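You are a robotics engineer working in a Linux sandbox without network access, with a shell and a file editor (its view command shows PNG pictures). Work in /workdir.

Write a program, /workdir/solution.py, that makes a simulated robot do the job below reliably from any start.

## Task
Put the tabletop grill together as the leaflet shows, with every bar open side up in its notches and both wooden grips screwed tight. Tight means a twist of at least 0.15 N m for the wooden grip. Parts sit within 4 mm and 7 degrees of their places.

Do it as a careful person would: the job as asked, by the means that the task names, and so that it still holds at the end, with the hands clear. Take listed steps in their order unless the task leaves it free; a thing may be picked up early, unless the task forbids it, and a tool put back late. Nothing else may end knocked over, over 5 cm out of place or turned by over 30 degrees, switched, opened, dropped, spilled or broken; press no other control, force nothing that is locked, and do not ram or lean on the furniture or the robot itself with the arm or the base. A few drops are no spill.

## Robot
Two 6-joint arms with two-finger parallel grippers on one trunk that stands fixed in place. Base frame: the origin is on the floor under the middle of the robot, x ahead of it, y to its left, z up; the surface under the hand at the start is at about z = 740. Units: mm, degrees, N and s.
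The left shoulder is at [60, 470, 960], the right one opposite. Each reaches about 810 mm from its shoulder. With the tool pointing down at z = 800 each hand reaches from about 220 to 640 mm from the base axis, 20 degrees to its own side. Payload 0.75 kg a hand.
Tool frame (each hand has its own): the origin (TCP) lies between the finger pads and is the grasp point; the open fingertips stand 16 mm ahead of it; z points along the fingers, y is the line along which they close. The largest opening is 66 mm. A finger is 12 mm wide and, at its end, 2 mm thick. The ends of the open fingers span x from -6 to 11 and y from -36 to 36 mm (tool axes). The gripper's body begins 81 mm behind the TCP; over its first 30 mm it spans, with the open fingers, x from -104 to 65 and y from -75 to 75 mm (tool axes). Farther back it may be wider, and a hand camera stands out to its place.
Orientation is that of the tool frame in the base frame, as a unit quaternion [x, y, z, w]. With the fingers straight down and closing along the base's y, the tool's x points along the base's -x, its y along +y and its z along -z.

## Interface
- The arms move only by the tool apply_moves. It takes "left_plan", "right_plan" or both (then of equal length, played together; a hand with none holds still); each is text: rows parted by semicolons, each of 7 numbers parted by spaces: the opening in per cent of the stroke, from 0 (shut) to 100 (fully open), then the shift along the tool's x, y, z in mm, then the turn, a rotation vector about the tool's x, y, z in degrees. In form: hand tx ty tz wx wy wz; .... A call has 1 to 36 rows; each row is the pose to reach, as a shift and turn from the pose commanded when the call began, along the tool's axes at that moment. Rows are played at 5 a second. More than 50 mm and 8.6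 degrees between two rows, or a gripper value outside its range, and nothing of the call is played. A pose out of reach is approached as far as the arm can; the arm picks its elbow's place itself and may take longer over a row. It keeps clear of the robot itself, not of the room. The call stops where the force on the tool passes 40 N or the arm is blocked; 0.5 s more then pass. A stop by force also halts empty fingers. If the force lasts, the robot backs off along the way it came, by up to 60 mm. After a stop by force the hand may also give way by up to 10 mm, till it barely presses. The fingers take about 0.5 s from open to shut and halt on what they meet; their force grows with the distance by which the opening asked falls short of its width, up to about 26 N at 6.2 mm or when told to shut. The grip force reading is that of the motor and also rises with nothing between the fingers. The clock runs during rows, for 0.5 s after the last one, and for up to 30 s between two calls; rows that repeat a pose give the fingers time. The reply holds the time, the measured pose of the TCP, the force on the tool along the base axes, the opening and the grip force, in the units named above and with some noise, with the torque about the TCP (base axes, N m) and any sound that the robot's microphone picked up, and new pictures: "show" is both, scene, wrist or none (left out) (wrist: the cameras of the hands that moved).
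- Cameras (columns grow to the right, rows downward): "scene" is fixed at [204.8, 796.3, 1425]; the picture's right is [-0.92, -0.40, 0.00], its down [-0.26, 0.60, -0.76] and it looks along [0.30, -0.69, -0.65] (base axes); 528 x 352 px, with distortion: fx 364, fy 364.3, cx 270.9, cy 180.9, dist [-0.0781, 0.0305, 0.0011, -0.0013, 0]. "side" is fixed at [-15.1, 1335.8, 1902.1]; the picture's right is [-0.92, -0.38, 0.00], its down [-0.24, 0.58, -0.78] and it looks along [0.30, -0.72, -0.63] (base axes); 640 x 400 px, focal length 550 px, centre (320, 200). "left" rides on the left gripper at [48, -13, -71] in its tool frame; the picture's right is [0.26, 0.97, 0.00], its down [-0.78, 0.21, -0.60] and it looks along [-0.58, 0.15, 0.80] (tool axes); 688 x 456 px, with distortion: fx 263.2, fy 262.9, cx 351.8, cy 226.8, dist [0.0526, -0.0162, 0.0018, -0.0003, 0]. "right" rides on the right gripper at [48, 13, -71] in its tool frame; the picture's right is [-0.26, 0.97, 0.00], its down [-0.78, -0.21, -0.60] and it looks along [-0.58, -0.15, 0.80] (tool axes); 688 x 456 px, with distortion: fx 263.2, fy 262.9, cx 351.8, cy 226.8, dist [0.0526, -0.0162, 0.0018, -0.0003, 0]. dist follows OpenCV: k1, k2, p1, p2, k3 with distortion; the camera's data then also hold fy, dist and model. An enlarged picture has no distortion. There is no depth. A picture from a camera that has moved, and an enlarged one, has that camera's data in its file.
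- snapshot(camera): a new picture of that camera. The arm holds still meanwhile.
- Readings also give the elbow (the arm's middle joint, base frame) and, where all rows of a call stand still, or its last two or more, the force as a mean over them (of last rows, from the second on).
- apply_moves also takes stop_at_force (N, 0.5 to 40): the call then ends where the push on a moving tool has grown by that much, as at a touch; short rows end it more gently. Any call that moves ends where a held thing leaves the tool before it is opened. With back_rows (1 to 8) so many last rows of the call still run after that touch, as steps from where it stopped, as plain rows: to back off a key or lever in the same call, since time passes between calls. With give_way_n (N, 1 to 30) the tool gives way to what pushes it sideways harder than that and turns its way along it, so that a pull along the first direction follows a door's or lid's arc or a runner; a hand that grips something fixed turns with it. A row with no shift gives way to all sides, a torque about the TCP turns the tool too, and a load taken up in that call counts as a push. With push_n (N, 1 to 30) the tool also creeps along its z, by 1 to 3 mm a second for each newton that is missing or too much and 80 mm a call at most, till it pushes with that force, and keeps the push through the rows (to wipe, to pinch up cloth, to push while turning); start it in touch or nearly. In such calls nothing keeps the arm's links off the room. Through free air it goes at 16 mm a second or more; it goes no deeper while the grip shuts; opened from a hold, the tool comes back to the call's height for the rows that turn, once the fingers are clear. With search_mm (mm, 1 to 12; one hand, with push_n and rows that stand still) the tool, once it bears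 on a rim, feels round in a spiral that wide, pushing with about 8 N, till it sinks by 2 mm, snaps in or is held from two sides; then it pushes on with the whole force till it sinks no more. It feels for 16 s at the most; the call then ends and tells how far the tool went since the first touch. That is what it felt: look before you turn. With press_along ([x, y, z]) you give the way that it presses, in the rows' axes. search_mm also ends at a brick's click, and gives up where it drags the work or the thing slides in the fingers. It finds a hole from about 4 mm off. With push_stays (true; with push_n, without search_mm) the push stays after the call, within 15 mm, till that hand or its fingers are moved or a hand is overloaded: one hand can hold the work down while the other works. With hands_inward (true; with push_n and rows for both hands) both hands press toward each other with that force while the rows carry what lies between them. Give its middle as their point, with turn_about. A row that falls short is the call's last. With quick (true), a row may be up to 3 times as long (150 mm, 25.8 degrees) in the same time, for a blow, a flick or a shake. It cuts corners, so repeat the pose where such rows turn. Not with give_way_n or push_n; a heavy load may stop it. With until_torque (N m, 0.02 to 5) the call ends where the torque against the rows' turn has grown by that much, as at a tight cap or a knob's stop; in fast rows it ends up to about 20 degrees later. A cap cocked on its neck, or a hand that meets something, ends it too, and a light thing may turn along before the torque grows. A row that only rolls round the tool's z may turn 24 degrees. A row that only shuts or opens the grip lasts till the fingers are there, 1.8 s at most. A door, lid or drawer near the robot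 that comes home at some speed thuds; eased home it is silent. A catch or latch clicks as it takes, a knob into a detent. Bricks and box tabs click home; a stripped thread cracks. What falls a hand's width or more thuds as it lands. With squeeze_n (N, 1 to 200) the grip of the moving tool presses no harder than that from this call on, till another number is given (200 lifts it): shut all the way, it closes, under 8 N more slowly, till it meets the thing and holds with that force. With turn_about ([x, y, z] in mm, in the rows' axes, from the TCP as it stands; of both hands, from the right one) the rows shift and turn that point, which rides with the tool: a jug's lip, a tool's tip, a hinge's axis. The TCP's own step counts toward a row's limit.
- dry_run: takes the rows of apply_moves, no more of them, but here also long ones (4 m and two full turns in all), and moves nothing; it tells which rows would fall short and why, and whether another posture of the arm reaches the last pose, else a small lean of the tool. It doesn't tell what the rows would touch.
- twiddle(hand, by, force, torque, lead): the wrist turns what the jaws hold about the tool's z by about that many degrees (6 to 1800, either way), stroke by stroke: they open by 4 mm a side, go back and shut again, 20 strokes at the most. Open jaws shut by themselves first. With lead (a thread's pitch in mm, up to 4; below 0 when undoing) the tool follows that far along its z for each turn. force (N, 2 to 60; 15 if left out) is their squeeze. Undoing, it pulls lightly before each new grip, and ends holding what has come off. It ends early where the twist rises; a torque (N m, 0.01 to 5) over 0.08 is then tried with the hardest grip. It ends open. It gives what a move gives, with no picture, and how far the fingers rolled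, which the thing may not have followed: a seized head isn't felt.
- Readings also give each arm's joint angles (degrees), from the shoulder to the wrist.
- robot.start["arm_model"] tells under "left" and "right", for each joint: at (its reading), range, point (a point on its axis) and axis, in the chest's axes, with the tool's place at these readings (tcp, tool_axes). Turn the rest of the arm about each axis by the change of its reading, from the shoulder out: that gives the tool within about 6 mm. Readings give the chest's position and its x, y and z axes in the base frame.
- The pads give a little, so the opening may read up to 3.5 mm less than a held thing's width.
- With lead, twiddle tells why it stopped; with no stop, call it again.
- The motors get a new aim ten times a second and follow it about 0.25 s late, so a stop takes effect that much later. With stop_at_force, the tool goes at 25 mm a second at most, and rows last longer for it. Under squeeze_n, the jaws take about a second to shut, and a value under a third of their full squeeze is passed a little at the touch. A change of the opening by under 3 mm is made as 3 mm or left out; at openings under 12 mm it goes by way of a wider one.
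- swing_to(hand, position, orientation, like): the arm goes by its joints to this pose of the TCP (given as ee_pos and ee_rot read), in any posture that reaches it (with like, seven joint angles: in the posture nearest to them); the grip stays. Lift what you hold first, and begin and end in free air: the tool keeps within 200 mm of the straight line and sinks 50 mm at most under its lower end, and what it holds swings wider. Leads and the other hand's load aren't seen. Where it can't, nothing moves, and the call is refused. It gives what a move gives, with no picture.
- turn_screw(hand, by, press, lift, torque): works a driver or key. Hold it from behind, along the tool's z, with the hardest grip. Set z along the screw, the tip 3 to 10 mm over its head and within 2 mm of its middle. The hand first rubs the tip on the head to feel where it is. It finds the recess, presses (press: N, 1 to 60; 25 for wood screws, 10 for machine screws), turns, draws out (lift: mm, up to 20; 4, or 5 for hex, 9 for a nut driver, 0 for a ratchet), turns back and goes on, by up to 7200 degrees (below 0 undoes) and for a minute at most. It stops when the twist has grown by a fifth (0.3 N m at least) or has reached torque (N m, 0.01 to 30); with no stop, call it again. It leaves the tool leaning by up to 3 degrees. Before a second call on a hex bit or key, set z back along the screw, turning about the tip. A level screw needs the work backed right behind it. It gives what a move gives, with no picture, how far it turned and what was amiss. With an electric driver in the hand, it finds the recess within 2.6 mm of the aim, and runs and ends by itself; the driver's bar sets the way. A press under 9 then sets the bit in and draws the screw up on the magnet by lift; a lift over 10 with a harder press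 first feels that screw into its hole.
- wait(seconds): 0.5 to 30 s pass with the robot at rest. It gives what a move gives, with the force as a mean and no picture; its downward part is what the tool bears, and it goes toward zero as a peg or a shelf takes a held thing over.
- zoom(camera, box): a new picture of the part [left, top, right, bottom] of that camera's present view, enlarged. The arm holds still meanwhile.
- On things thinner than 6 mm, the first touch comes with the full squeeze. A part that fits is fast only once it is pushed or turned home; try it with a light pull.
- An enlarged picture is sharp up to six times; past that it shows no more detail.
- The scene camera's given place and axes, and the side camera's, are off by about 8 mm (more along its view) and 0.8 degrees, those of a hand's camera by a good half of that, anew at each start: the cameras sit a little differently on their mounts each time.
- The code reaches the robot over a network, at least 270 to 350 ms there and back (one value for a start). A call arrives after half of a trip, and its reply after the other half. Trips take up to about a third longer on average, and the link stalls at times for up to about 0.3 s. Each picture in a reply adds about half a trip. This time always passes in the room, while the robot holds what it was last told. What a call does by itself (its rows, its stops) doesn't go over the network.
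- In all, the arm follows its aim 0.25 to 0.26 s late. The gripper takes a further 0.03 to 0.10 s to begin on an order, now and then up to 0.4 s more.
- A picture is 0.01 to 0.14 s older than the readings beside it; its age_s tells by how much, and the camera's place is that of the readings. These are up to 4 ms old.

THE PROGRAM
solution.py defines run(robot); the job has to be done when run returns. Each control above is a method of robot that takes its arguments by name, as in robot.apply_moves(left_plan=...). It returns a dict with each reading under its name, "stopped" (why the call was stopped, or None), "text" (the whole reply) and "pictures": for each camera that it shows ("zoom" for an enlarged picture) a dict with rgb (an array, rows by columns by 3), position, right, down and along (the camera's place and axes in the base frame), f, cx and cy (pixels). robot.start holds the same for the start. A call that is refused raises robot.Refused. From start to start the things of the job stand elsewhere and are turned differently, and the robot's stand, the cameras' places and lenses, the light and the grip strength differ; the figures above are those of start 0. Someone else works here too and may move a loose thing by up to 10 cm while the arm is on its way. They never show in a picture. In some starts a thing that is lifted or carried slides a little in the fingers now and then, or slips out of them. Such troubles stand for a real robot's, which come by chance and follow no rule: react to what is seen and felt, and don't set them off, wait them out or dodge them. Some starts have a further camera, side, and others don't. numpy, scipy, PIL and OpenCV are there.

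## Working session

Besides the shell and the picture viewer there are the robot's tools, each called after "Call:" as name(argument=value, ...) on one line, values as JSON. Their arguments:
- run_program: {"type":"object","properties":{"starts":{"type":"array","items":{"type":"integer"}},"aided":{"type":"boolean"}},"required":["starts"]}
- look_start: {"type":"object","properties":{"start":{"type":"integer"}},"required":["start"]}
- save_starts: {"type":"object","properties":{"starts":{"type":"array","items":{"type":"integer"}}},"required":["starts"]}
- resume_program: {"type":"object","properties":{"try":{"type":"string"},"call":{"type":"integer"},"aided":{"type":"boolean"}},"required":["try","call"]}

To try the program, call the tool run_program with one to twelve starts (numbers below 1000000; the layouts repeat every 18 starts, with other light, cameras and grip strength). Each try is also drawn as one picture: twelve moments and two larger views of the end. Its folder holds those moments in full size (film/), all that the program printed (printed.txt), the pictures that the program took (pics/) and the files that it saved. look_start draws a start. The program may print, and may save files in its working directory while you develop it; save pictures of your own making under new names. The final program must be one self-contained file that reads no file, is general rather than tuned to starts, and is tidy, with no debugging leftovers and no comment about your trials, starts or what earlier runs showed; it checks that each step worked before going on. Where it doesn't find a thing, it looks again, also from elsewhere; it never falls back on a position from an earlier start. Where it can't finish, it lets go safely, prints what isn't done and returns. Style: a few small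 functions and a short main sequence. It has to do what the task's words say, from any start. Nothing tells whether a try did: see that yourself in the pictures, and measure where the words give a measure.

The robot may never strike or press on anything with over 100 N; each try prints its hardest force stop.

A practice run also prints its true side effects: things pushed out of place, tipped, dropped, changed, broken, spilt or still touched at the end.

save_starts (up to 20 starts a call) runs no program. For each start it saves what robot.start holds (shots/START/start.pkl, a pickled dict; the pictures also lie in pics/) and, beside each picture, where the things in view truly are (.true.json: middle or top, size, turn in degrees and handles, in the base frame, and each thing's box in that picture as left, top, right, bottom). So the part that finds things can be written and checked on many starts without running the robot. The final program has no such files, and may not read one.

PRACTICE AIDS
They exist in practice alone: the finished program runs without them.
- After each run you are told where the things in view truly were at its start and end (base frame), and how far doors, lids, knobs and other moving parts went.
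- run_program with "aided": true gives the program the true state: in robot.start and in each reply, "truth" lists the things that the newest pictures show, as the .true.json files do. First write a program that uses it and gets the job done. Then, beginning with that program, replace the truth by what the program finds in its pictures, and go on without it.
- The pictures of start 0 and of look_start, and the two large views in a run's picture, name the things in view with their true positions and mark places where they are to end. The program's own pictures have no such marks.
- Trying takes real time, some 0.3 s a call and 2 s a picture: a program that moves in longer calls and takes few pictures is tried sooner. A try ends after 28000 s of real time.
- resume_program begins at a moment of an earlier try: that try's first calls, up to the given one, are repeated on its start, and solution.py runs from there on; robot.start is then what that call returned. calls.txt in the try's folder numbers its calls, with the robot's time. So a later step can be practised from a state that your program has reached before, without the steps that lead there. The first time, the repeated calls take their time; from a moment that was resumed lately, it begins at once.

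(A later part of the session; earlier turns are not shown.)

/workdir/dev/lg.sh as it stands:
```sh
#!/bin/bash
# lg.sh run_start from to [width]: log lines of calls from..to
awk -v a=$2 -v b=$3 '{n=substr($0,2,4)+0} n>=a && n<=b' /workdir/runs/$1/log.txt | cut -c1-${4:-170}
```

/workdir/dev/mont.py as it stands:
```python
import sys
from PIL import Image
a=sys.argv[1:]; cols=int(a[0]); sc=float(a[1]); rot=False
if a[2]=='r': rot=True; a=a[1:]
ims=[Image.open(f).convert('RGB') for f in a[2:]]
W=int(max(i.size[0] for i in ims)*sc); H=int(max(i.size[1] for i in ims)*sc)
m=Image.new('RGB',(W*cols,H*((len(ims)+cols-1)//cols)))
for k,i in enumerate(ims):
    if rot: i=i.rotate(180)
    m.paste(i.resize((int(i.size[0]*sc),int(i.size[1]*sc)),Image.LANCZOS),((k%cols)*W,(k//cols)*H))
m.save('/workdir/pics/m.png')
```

```bash
cd /workdir; cat dev/rp.py dev/state.py dev/common.py dev/sub.py dev/mkresume.py; cat src/b_shapes.py | head -120
```

```text
# offline replay of the pictures of a run, with poses from its log
import re
def parse(run):
    d=f'/workdir/runs/{run}/'; s=int(run.split('start')[1])
    calls=[int(l.split()[0]) for l in open(d+'calls.txt') if l.split()[-1] in('snapshot','zoom')]
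    files=[f for f in sorted(glob.glob(d+'pics/*.json'),key=lambda f:int(f.split('/')[-1].split('_')[0])) if not f.split('/')[-1].startswith('000') and 'true' not in f]
    assert len(calls)==len(files),(len(calls),len(files))
    L=open(d+'log.txt').read().splitlines()
    who={int(m[1]):m[2] for l in L for m in [re.search(r'see (\d+) (\w+)',l)] if m}
    start=pickle.load(open(f'/workdir/shots/{s}/start.pkl','rb'))
    arms=[Arm(n,start) for n in('left','right')]
    kinds=[BOX,PARTS_BOARD,BAR_RACK]+[k for k in LEAFLET_ORDER for _ in k.seats]
    w=World(None,arms,[Thing(k) for k in kinds]); w.board.kind=PARTS_BOARD._replace(shape=BOARD,tint=ANY_COLOUR); w.rack.kind=BAR_RACK._replace(shape=RACK,tint=ANY_COLOUR)
    def view(n):
        f=files[calls.index(n)]; data=json.load(open(f)); data['rgb']=cv2.imread(f[:-4]+'png')[...,::-1].copy()
        a=arms[(who.get(n) or f.split('_')[-1][:-5])=='right']
        v=View(Picture(data,a.cast),a,inverse(a.side,shift(*-a.bias)@a.given_tool(data)),66); v.picture.n=n; return v
    def state(n):
        for a in arms:
            a.q=HOME.copy(); a.errors=np.array(next(m[1] for l in L for m in [re.search(r'\] '+a.name+r' \[(.*)\]',l)] if m).split(),float)
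            w.doubt[a.slot,a.slot]=a.first_doubt()*0.03
        for t in w.things: t.pose=None
        for l in L:
            m=re.match(r'\[\s*(\d+)\s+\d+\] (FOUND|relocated|PUT|pick) [a-z]+(\d+) c=\[(.*?)\] yaw=(\S+) tilt=(\S+)',l)
            if m and (int(m[1])<n or m[2]=='FOUND'):
                t=w.things[int(m[3])]
                if float(m[6])<10 and m[2]!='pick':
                    w.put(t,shift(*map(float,m[4].split()))@turn('z',float(m[5]))@shift(*-t.shape.middle),(.02,.02,.5,2,2,.05) if not t.kind.grasps else SEATED)
                else: t.pose=None
        w.table=np.concatenate([carry(b.pose,b.shape.corners)[:,:2] for b in w.things[:3] if b.pose is not None]); w.barriers=leaflet_room(w.box); w.table=np.concatenate([w.table,w.table*(0,1)+(float(next(l for l in L if '] edge ' in l).split()[-1]),0)])
        return w
    return calls,view,state
# state(RUN, call): a World as the log had it at that call
import re
_start=pickle.load(open('/workdir/shots/3/start.pkl','rb'))
def state(run,n):
    L=open(f'/workdir/runs/{run}/log.txt').read().splitlines(); S={}; box0=None
    for l in L:
        m=re.match(r'\[\s*(\d+)\s+\d+\] (FOUND|relocated|PUT|verified True)\s*(?:[a-z]+(\d+))?(?: ?c=\[(.*?)\] yaw=(\S+) tilt=(\S+))?',l)
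        if m and int(m[1])<=n and m[3] and m[4]:
            S[int(m[3])]=([float(v) for v in m[4].split()],float(m[5]),float(m[6]))
            if m[2]=='FOUND' and m[3]=='0': box0=S[0]
    edge=float(next(l for l in L if '] edge ' in l).split()[-1])
    arms=[Arm(name,_start) for name in ("left","right")]
    kinds=[BOX,PARTS_BOARD._replace(shape=BOARD,tint=ANY_COLOUR),BAR_RACK._replace(shape=RACK,tint=ANY_COLOUR)]+[k for k in LEAFLET_ORDER for _ in k.seats]
    w=World(None,arms,[Thing(k) for k in kinds]); P=lambda t,s: shift(*s[0])@turn('z',s[1])@turn('y' if t.kind.spins is ALL_ROUND else 'x',s[2] if s[2]>10 else 0)@shift(*-t.shape.middle)
    for i,s in S.items(): w.put(w.things[i],P(w.things[i],s),SEATED)
    b0=P(w.box,box0); c=np.concatenate([carry(p,b.shape.corners)[:,:2] for b,p in zip(w.things[:3],[b0,w.things[1].pose,w.things[2].pose])])
    w.table=np.concatenate([c,c*(0,1)+(edge,0)]); keep=w.box.pose; w.box.pose=b0; w.barriers=leaflet_room(w.box); w.box.pose=keep
    for a in arms: a.q=HOME.copy()
    return w
def picks(run,word):
    out=[]
    for l in open(f'/workdir/runs/{run}/log.txt'):
        m=re.match(r'\[\s*(\d+)\s+\d+\] pick '+word+r'(\d+) ',l)
        if m: out.append((int(m[1]),int(m[2])))
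    return out
def chart(w,t,text=''):
    im=cv2.applyColorMap(np.clip((obstacles(w,t).maps[0]-740)*2.,0,255).astype(np.uint8),cv2.COLORMAP_JET)
    cv2.fillConvexPoly(im,cv2.convexHull(Relief.cells(carry(t.pose,t.shape.skin))),(255,255,255))
    cv2.polylines(im,[cv2.convexHull(Relief.cells(w.table))],True,(0,255,0),2)
    im=np.ascontiguousarray(im[200:1400,250:800][::-1].transpose(1,0,2)[::-1,:,::-1]); cv2.putText(im,text,(5,35),0,1.3,(255,255,255),3); return im
import pickle,glob,json,sys,time,os
def load_src(names): exec(compile(''.join(open(glob.glob(f'/workdir/src/{n}_*.py')[0]).read() for n in names),'src','exec'),globals())
def dsurvey(s):
    f=glob.glob(f'/workdir/runs/*_start{s}/survey.pkl')[0]; L=pickle.load(open(f,'rb'))
    for e in L: e[1]['rgb']=cv2.imdecode(e[1]['rgb'],1)
    return L
def truths(s):
    seen={}
    for f in glob.glob(f'/workdir/shots/{s%18}/pics/*.true.json'):
        for t in json.load(open(f))['things']: seen[(t['name'],tuple(t['centre']))]=t
    return [seen[k] for k in sorted(seen)]
def campose(p):
    T=shift(*p['position']); T[:3,:3]=Rotation.from_matrix(np.column_stack([p['right'],p['down'],p['along']])).as_matrix(); return T
def overlay(pic,items,gain=1.5,text=''):
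    im=np.ascontiguousarray((255*(pic.rgb/255.)**(1/gain)).astype(np.uint8))
    for k,(sh,M,scr) in enumerate(items):
        for u in pic.project(carry(M,sh.points[visible(pic,sh,M,scr)])): cv2.circle(im,tuple(np.round(u*16).astype(int)),12,[(0,255,0),(0,255,255),(255,0,255)][k%3],-1,cv2.LINE_AA,4)
    cv2.putText(im,text,(4,im.shape[0]-8),0,.6,(255,255,0),2)
    return im
def montage(ims,cols=2,sc=1,path='/workdir/pics/m.png'):
    ims=[cv2.resize(i,None,fx=sc,fy=sc,interpolation=cv2.INTER_AREA if sc<1 else cv2.INTER_CUBIC) for i in ims]
    H=max(i.shape[0] for i in ims);W=max(i.shape[1] for i in ims); m=np.zeros((H*((len(ims)+cols-1)//cols),W*cols,3),np.uint8)
    for k,i in enumerate(ims): m[k//cols*H:,k%cols*W:][:i.shape[0],:i.shape[1]]=i
    cv2.imwrite(path,m[...,::-1])
STARTS=[0,1,2,3,4,5,6,7,8,9,10,13,14,15,16,17]
os.system('rm -f /workdir/pics/m.png')
def sub(p, *pairs):
    p='/workdir/'+(p if '/' in p else 'src/'+p); s=open(p).read()
    for a,b in pairs:
        assert s.count(a)==1,(p,a,s.count(a)); s=s.replace(a,b)
    open(p,'w').write(s)
def redef(p, name, text):
    """replaces the top-level function name by text"""
    import re
    p='/workdir/src/'+p; s=open(p).read()
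    m=re.search(r'^def '+name+r'\(.*?(?=^\S|\Z)',s,re.S|re.M); assert m,name
    open(p,'w').write(s[:m.start()]+(text.strip('\n')+'\n\n\n' if text else '')+s[m.end():])
# mkresume.py RUN call: writes dev/resume.py, which takes up the job with the state that the log had at that call
import re,sys
L=open(f'/workdir/runs/{sys.argv[1]}/log.txt').read().splitlines(); n=int(sys.argv[2]); S={}; tight=set(); last=None
for l in L:
    m=re.match(r'\[\s*(\d+)\s+\d+\] (FOUND|relocated|PUT|pick|VERIFY|verified True|SCREWED True|DRAGGED)\s*(?:[a-z]+(\d+))?(?: ?c=\[(.*?)\] yaw=(\S+) tilt=(\S+))?',l)
    if not m or int(m[1])>n: continue
    if m[3]: last=int(m[3])
    if m[2]=='SCREWED True': tight.add(last)
    if m[4]: S[last]=([float(v) for v in m[4].split()],float(m[5]),float(m[6]) if m[2]!='pick' else 99)
E={a:[float(v) for v in next(m[1] for l in L for m in [re.search(r'\] '+a+r' \[(.*)\]',l)] if m).split()] for a in('left','right')}
edge=float(next(l for l in L if '] edge ' in l).split()[-1])
open('/workdir/dev/resume.py','w').write(f'''

def _run(robot):
    start = dict(robot.wait(seconds=0.5)); start["pictures"] = {{a: robot.snapshot(camera=a)["pictures"][a] for a in ("left", "right")}}
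    arms = [Arm(name, start) for name in ("left", "right")]
    kinds = [BOX, PARTS_BOARD._replace(shape=BOARD, tint=ANY_COLOUR), BAR_RACK._replace(shape=RACK, tint=ANY_COLOUR)] + [kind for kind in LEAFLET_ORDER for _ in kind.seats]
    w = World(robot, arms, [Thing(kind) for kind in kinds]); STATE["world"] = w; STATE["t"] = 0; LIMIT[0] = start["time"] + 1200
    for a in arms:
        a.errors = np.array({E}[a.name]); w.doubt[a.slot, a.slot] = a.first_doubt() * 0.03
    for i, (c, yaw, tilt) in {S}.items():
        t = w.things[i]; t.last = tuple(c[:2]); t.tight = i in {sorted(tight)}
        if tilt < 10: w.put(t, shift(*c) @ turn("z", yaw) @ shift(*-t.shape.middle), SEATED if t.kind.grasps else (.02, .02, .5, 2, 2, .05))
    c = np.concatenate([carry(b.pose, b.shape.corners)[:, :2] for b in w.things[:3]]); w.table = np.concatenate([c, c * (0, 1) + ({edge}, 0)]); w.barriers = leaflet_room(w.box)
    for a in arms: swing(w, a, HOME)
    inspect(w)
    for stage in range(len(LEAFLET_ORDER)):
        if missing(w, LEAFLET_ORDER[:stage + 1]): assemble(w, LEAFLET_ORDER[:stage + 1])
    retire(w)
''')
# ---------------------------------------------------------------- shapes

def block(xs, ys, zs):
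    return np.column_stack(grid(xs, ys, zs)).astype(float)


def prism(outline, ends, axis):
    return np.concatenate([np.insert(np.array(outline, float), axis, end, 1) for end in ends])


def circle(x, y, z, radius, count=24):
    a = np.linspace(0, 2 * np.pi, count + 1)
    return np.column_stack([x + radius * np.cos(a), y + radius * np.sin(a), np.full(count + 1, z)])


def lathe(x, y, profile, count=24):
    return np.concatenate([circle(x, y, z, radius, count)[1:] for radius, z in profile])


def mirrored(solids, axis):
    return solids + [s * np.where(np.arange(3) == axis, -1, 1) for s in solids]


def skin(solids, spacing):
    """Points spread over the edges and faces of convex solids."""
    points = []
    for solid in solids:
        for triangle in solid[ConvexHull(solid).simplices]:
            n = int(norm(triangle - np.roll(triangle, 1, 0), axis=1).max() / spacing * 1.5) + 1
            points.append(np.array([(i, j, n - i - j) for i in range(n + 1) for j in range(n + 1 - i)]) @ triangle / n)
    corners = np.concatenate(solids)
    points = np.concatenate(points)
    return np.concatenate([corners, points[np.unique(np.round(points / spacing), axis=0, return_index=True)[1]]])


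def facets(corners):
    """The planes of a convex solid, and its edges as rows of two ends and two normals."""
    hull = ConvexHull(corners)
    normals, edges = hull.equations[:, :3], []
    for i, k in np.ndindex(hull.neighbors.shape):
        j = hull.neighbors[i, k]
        if i < j and normals[i] @ normals[j] < 0.9999:
            edges.append([*corners[np.delete(hull.simplices[i], k)], normals[i], normals[j]])
    return np.unique(hull.equations.round(5) + 0.0, axis=0), edges


class Shape:
    """A union of convex solids with sample points on its edges and drawn lines, those of rare directions first."""

    def __init__(self, solids, lines=(), spacing=4.0, outlined=None):
        self.solids, self.lines = solids, list(lines)
        planes, edges = zip(*map(facets, solids))
        self.planes, self.firsts = np.concatenate(planes), np.cumsum([0] + [len(p) for p in planes[:-1]])
        self.corners = np.concatenate(solids)
        self.low, self.high = self.corners.min(0), self.corners.max(0)
        self.middle, self.radius = (self.low + self.high) / 2, norm(self.high - self.low) / 2
        drawn = [[a, b, np.zeros(3), np.zeros(3)] for line in lines for a, b in zip(line, line[1:])]
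        edges = np.array(sum(edges[:outlined], drawn))
        counts = np.maximum(1, np.round(norm(edges[:, 1] - edges[:, 0], axis=1) / spacing)).astype(int)
        a, b, n1, n2 = np.repeat(edges, counts, 0).transpose(1, 0, 2)
        points = a + (b - a) * np.concatenate([(np.arange(n) + 0.5) / n for n in counts])[:, None]
        along, smooth = unit(b - a), (n1 * n2).sum(1) > 0.8
        buried = np.mean([self.distance(points + 0.3 * (np.cos(t) * n1 + np.sin(t) * np.cross(along, n1))) < 0
                          for t in (np.arange(16) + 0.5) * np.pi / 8], 0)
        keep = np.flatnonzero((buried < np.where(smooth, 0.55, 0.43)) | ~n1.any(1))
        common = (along[keep] @ (along[keep].T @ along[keep]) * along[keep]).sum(1)
        keep = keep[np.argsort(RANDOM.random(len(keep)) * common ** 0.7)]
        self.points, self.along, self.n1, self.n2, self.smooth = (v[keep] for v in (points, along, n1, n2, smooth))

    def skin(self):
        return skin(self.solids, 5)

    def heights(self, points):
        return points @ self.planes[:, :3].T + self.planes[:, 3]

    def distance(self, points):
        """About how far points lie outside the shape; negative inside."""
        return np.maximum.reduceat(self.heights(points), self.firsts, -1).min(-1)

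    def hides(self, points, eye, grow=-0.12):
        height = self.heights(points)
        rise = self.heights(eye) - height
        rise[abs(rise) < 1e-9] = 1e-9
        t = (grow - height) / rise
        enter = np.maximum.reduceat(np.where(rise < 0, t, 0), self.firsts, 1)
        leave = np.minimum.reduceat(np.where(rise > 0, t, 1), self.firsts, 1)
        return (np.maximum(enter, 0) < np.minimum(leave, 1)).any(1)

    def seen_from(self, eye):
        """Indices of the edge points that show; a rounded surface has an edge only on its outline."""
        ray = eye - self.points
        shown = np.flatnonzero(~self.smooth | ((ray * self.n1).sum(1) * (ray * self.n2).sum(1) < 0))
        return shown[~self.hides(self.points[shown], eye)]


def tray(x, y, floor, top, wall):
    return ([block((-x, x), (-y, y), floor)] + mirrored([block((-x, x), (y - wall, y), (floor[1], top))], 1)
            + mirrored([block((x - wall, x), (wall - y, y - wall), (floor[1], top))], 0))


def firebox_shape():
    """Origin: on the table under the middle of the board, which stands on feet. The ring is toward -y."""
    end = tray(122, 72, (46, 50), 95, 3)[:3] + mirrored([block((-40, 40), (39, 42), (50, 57))], 1)
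    half = [block((119, 122), (-69, 69), (50, 80)), block((86.5, 89.5), (-20, 20), (50, 57)),
            prism([(-47.4, 80), (47.4, 80), (47.4, 92), (44.4, 95), (-44.4, 95), (-47.4, 92)], (119, 122), 0),
            block((90, 109.3), (-102.8, -72), (75.3, 78.3)), block((90, 109.3), (-102.8, -100), (78.3, 85)),
            block((90, 109.3), (-75, -72), (78.3, 85)), block((106.5, 109.3), (-100, -75), (78.3, 85))]
    half += mirrored([prism([(52.6, 80), (69, 80), (69, 95), (55.6, 95), (52.6, 92)], (119, 122), 0),
                      block((105, 119), (55, 69), (17, 46))], 1)
    box = [s + (0, 17.5, 0) for s in end + mirrored(half, 0)]
    board = [block((-1, 1), (-1, 1), (0, 5)), block((-190, 190), (-102.5, 102.5), (5, 17)), lathe(0, -78.5, [(20.8, 17), (20.8, 26)])]
    studs = mirrored([lathe(168, 0, [(3, 17), (3, 29.5)], 12)], 0)
    return Shape(board + box + studs, [circle(0, -78.5, 26, 17.7)])


def bearer_shape():
    teeth = [prism([(x, 28), (x + 30, 28), (x + 21, 37), (x + 9, 37)], (-2, 2), 1) for x in range(-90, 90, 30)]
    ends = mirrored([prism([(90, 28), (130, 28), (130, 37), (99, 37)], (-2, 2), 1)], 0)
    return Shape([block((-117.5, 117.5), (-2, 2), (0, 8.3)), block((-130, 130), (-2, 2), (8.3, 28))] + teeth + ends)
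```

```bash
cd /workdir; grep -a "STOPPED\|TROUBLE\|  text" runs/030_start112/log.txt | cut -c1-330 | head -14; n=$(grep -a "would meet" runs/030_start112/log.txt | head -1 | cut -c2-5); dev/lg.sh 030_start112 $((n-8)) $((n+3)) 220 | grep -av "  see "
```

```text
[ 445   870] TROUBLE the fingers shut to 0.7 mm on the bar
[ 501   999]   text apply_moves ['right hand out of reach, approached as far as the arm can: row 5 (row 5: the arm would meet the other arm; short by 4.0 mm and 0.0 degrees)']
[ 501   999] TROUBLE a pose was out of reach
[ 503  1002]   text apply_moves ['right hand out of reach, approached as far as the arm can: row 3 (row 3: the arm would meet the other arm; short by 26.0 mm and 2.0 degrees)']
[ 503  1002] TROUBLE a pose was out of reach
[ 503  1002] TROUBLE it found no way there; nothing moved
[ 504  1004]   text apply_moves ['right hand out of reach, approached as far as the arm can: row 2 (row 2: the arm would meet the other arm; short by 25.0 mm and 2.0 degrees)']
[ 504  1004] TROUBLE a pose was out of reach
[ 504  1004] TROUBLE it found no way there; nothing moved
[ 505  1007]   text apply_moves ['right hand out of reach, approached as far as the arm can: row 2 (row 2: the arm would meet the other arm; short by 24.0 mm and 2.0 degrees)']
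[ 505  1007] TROUBLE a pose was out of reach
[ 505  1007] TROUBLE it found no way there; nothing moved
[ 506  1009]   text apply_moves ['right hand out of reach, approached as far as the arm can: row 2 (row 2: the arm would meet the other arm; short by 25.0 mm and 2.0 degrees)']
[ 506  1009] TROUBLE a pose was out of reach
[ 493   982]     nudge left moved [ 0.24  1.45 -7.27] err [ 0.5   1.13 -2.7 ] max 1.3 elbow 61 F [2.8, -3.0, 3.0]
[ 493   982] inserted -13.7 bar13 [  0.2    0.26   0.02  -1.09  -0.58 -13.67]
[ 493   982] let_go c=[396.   36.8 832.9] yaw=-141.6 tilt=0.3 seat3 [  0.2    0.26   0.02  -1.09  -0.58 -13.67]
[ 495   985]     move left 6 err [-0.29  0.49  0.24] 0.14 dq [ 0.   -0.26  0.43 -0.03 -0.29  0.1 ] F [0.6, 0.6, -6.3] w 11.2
[ 496   987]     move left 3 err [-1.66 -0.49  2.67] 0.33 dq [ 0.08 -0.4   0.19  0.25  0.01 -0.01] F [-1.7, 1.3, -5.4] w 65.9
[ 500   990]   hunt bar13 2 lost
[ 500   990]   hunt bar13 8 lost
[ 500   990]   hunt bar13 3 lost
[ 500   990]   hunt bar13 10 lost
[ 500   990] FIND bar13 (np.float64(396.02497713265893), np.float64(36.834660331014696))
[ 501   999]   text apply_moves ['right hand out of reach, approached as far as the arm can: row 5 (row 5: the arm would meet the other arm; short by 4.0 mm and 0.0 degrees)']
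[ 501   999] TROUBLE a pose was out of reach
[ 501   999] FIND bar13 (np.float64(396.02497713265893), np.float64(36.834660331014696))
[ 503  1002]   text apply_moves ['right hand out of reach, approached as far as the arm can: row 3 (row 3: the arm would meet the other arm; short by 26.0 mm and 2.0 degrees)']
[ 503  1002] TROUBLE a pose was out of reach
[ 503  1002] FIND bar13 (np.float64(396.02497713265893), np.float64(36.834660331014696))
[ 503  1002] TROUBLE it found no way there; nothing moved
[ 503  1002] FIND bar13 (np.float64(396.02497713265893), np.float64(36.834660331014696))
[ 504  1004]   text apply_moves ['right hand out of reach, approached as far as the arm can: row 2 (row 2: the arm would meet the other arm; short by 25.0 mm and 2.0 degrees)']
[ 504  1004] TROUBLE a pose was out of reach
[ 504  1004] FIND bar13 (np.float64(396.02497713265893), np.float64(36.834660331014696))
[ 504  1004] TROUBLE it found no way there; nothing moved
[ 504  1004] FIND bar13 (np.float64(396.02497713265893), np.float64(36.834660331014696))
```

```bash
cd /workdir; for f in runs/0[12]*/log.txt; do r=$(echo $f | cut -d/ -f2); grep -a -n "TROUBLE.*left the tool\|TROUBLE.*slipped" $f | while IFS=: read ln rest; do echo "$r $(echo $rest | cut -c1-70) | $(tail -n +$ln $f | grep -a -m1 'FIND' | sed 's/np.float64//g' | cut -c14-60) | $(tail -n +$ln $f | grep -a -m1 'verified True\|  pick \|\] pick' | cut -c14-90)"; done; done | cut -c1-230; ls -d runs/0[12]* | wc -l
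```

```text
020_start42 [ 277 922] TROUBLE the coal pan has slipped out | FIND pan3 ((355.7945555159551), (-99.9577056866 | verified True c=[ 324.8 -425.5  766.1] yaw=172.3 tilt=0.4
023_start57 [ 151 317] TROUBLE stopped in row 12 (right hand): the held thing left | FIND grip15 ((562.4860895657225), (-94.16292565 | verified True c=[ 575.8 -172.7  762.5] yaw=-149.0 tilt=89.0
023_start64 [ 638 1178] TROUBLE stopped in row 6 (left hand): the held thing left  | FIND bar8 ((527.0572428861194), (228.8335900697 | verified True c=[572.  290.2 746.7] yaw=-7.2 tilt=60.8
025_start72 [ 536 1085] TROUBLE stopped in row 4 (right hand): the held thing left | FIND gutter5 ((381.4311822013764), (57.57666303 | verified True c=[749.  223.2 750.5] yaw=-91.5 tilt=89.4
025_start72 [1043 1910] TROUBLE stopped in row 5 (left hand): the held thing left  | FIND bar10 ((420.82546288516477), (-4.686100003 | pick bar10 c=[426.2  -0.2 847.8] yaw=-14.7 tilt=5.8 seat6 [-0.47  5.86 -2.84 
025_start82 [ 361 711] TROUBLE stopped in row 5 (right hand): the held thing left  | FIND bearer7 ((545.5327581656188), (-200.872032 | pick bearer6 c=[ 543.9 -161.5  767. ] yaw=3.5 tilt=0.1
025_start87 [ 446 959] TROUBLE stopped in row 6 (left hand): the held thing left t | FIND bar12 ((481.67032142790924), (317.45727444 | pick bar10 c=[435.6 248.8 763.4] yaw=171.2 tilt=0.7
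027_start105 [ 282 595] TROUBLE stopped in row 6 (right hand): the held thing left  | FIND gutter5 ((353.9028286843736), (17.91049838 | pick gutter5 c=[352.8  12.  827.2] yaw=-104.1 tilt=1.4 seat0 [ 0.91 -1.03  0.
027_start93 [ 524 999] TROUBLE stopped in row 5 (left hand): the held thing left t | FIND bar14 ((502.8292630654371), (544.663795619 | verified True c=[500.3 538.3 754. ] yaw=-23.3 tilt=53.9
027_start93 [ 681 1294] TROUBLE stopped in row 7 (left hand): the held thing left  | FIND bar8 ((516.3729164335733), (252.5558917435 | verified True c=[518.1 325.2 779.8] yaw=171.5 tilt=54.9
027_start96 [ 505 941] TROUBLE stopped in row 6 (left hand): the held thing left t | FIND bar10 ((317.2147690956451), (214.915244077 | pick bar11 c=[321.4 306.2 761.6] yaw=176.9 tilt=0.1
027_start96 [ 900 1636] TROUBLE stopped in row 8 (right hand): the held thing left | FIND grip16 ((550.3667114681336), (-224.6810917 | verified True c=[ 558.1 -325.5  774. ] yaw=4.2 tilt=0.5
027_start99 [ 521 1071] TROUBLE stopped in row 5 (left hand): the held thing left  | FIND bar14 ((502.0082647800489), (447.561956791 | verified True c=[502.  461.4 744.2] yaw=15.0 tilt=30.8
029_start93 [ 133 1826] TROUBLE stopped in row 5 (left hand): the held thing left  | FIND bar8 ((530.9479335734136), (281.5854462853 | verified True c=[531.3 269.2 745.7] yaw=158.0 tilt=59.5
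74
```

```bash
cd /workdir; ls runs/030_start115 | grep "v0[45]" | tr '\n' ' '; python3 dev/mont.py 3 0.75 runs/030_start115/v0430.jpg runs/030_start115/v0472.jpg runs/030_start115/v0506.jpg runs/030_start115/v0509.jpg runs/030_start115/v0545.jpg runs/030_start115/v0548.jpg runs/030_start115/v0570.jpg runs/030_start115/v0573.jpg runs/030_start115/v0578.jpg
```

```text
v0418.jpg v0424.jpg v0427.jpg v0430.jpg v0433.jpg v0454.jpg v0457.jpg v0460.jpg v0463.jpg v0466.jpg v0469.jpg v0472.jpg v0476.jpg v0478.jpg v0484.jpg v0500.jpg v0503.jpg v0506.jpg v0509.jpg v0513.jpg v0524.jpg v0527.jpg v0530.jpg v0533.jpg v0536.jpg v0539.jpg v0542.jpg v0545.jpg v0548.jpg v0551.jpg v0553.jpg v0564.jpg v0567.jpg v0570.jpg v0573.jpg v0576.jpg v0578.jpg v0581.jpg v0584.jpg v0587.jpg v0590.jpg v0593.jpg v0596.jpg v0599.jpg 
```

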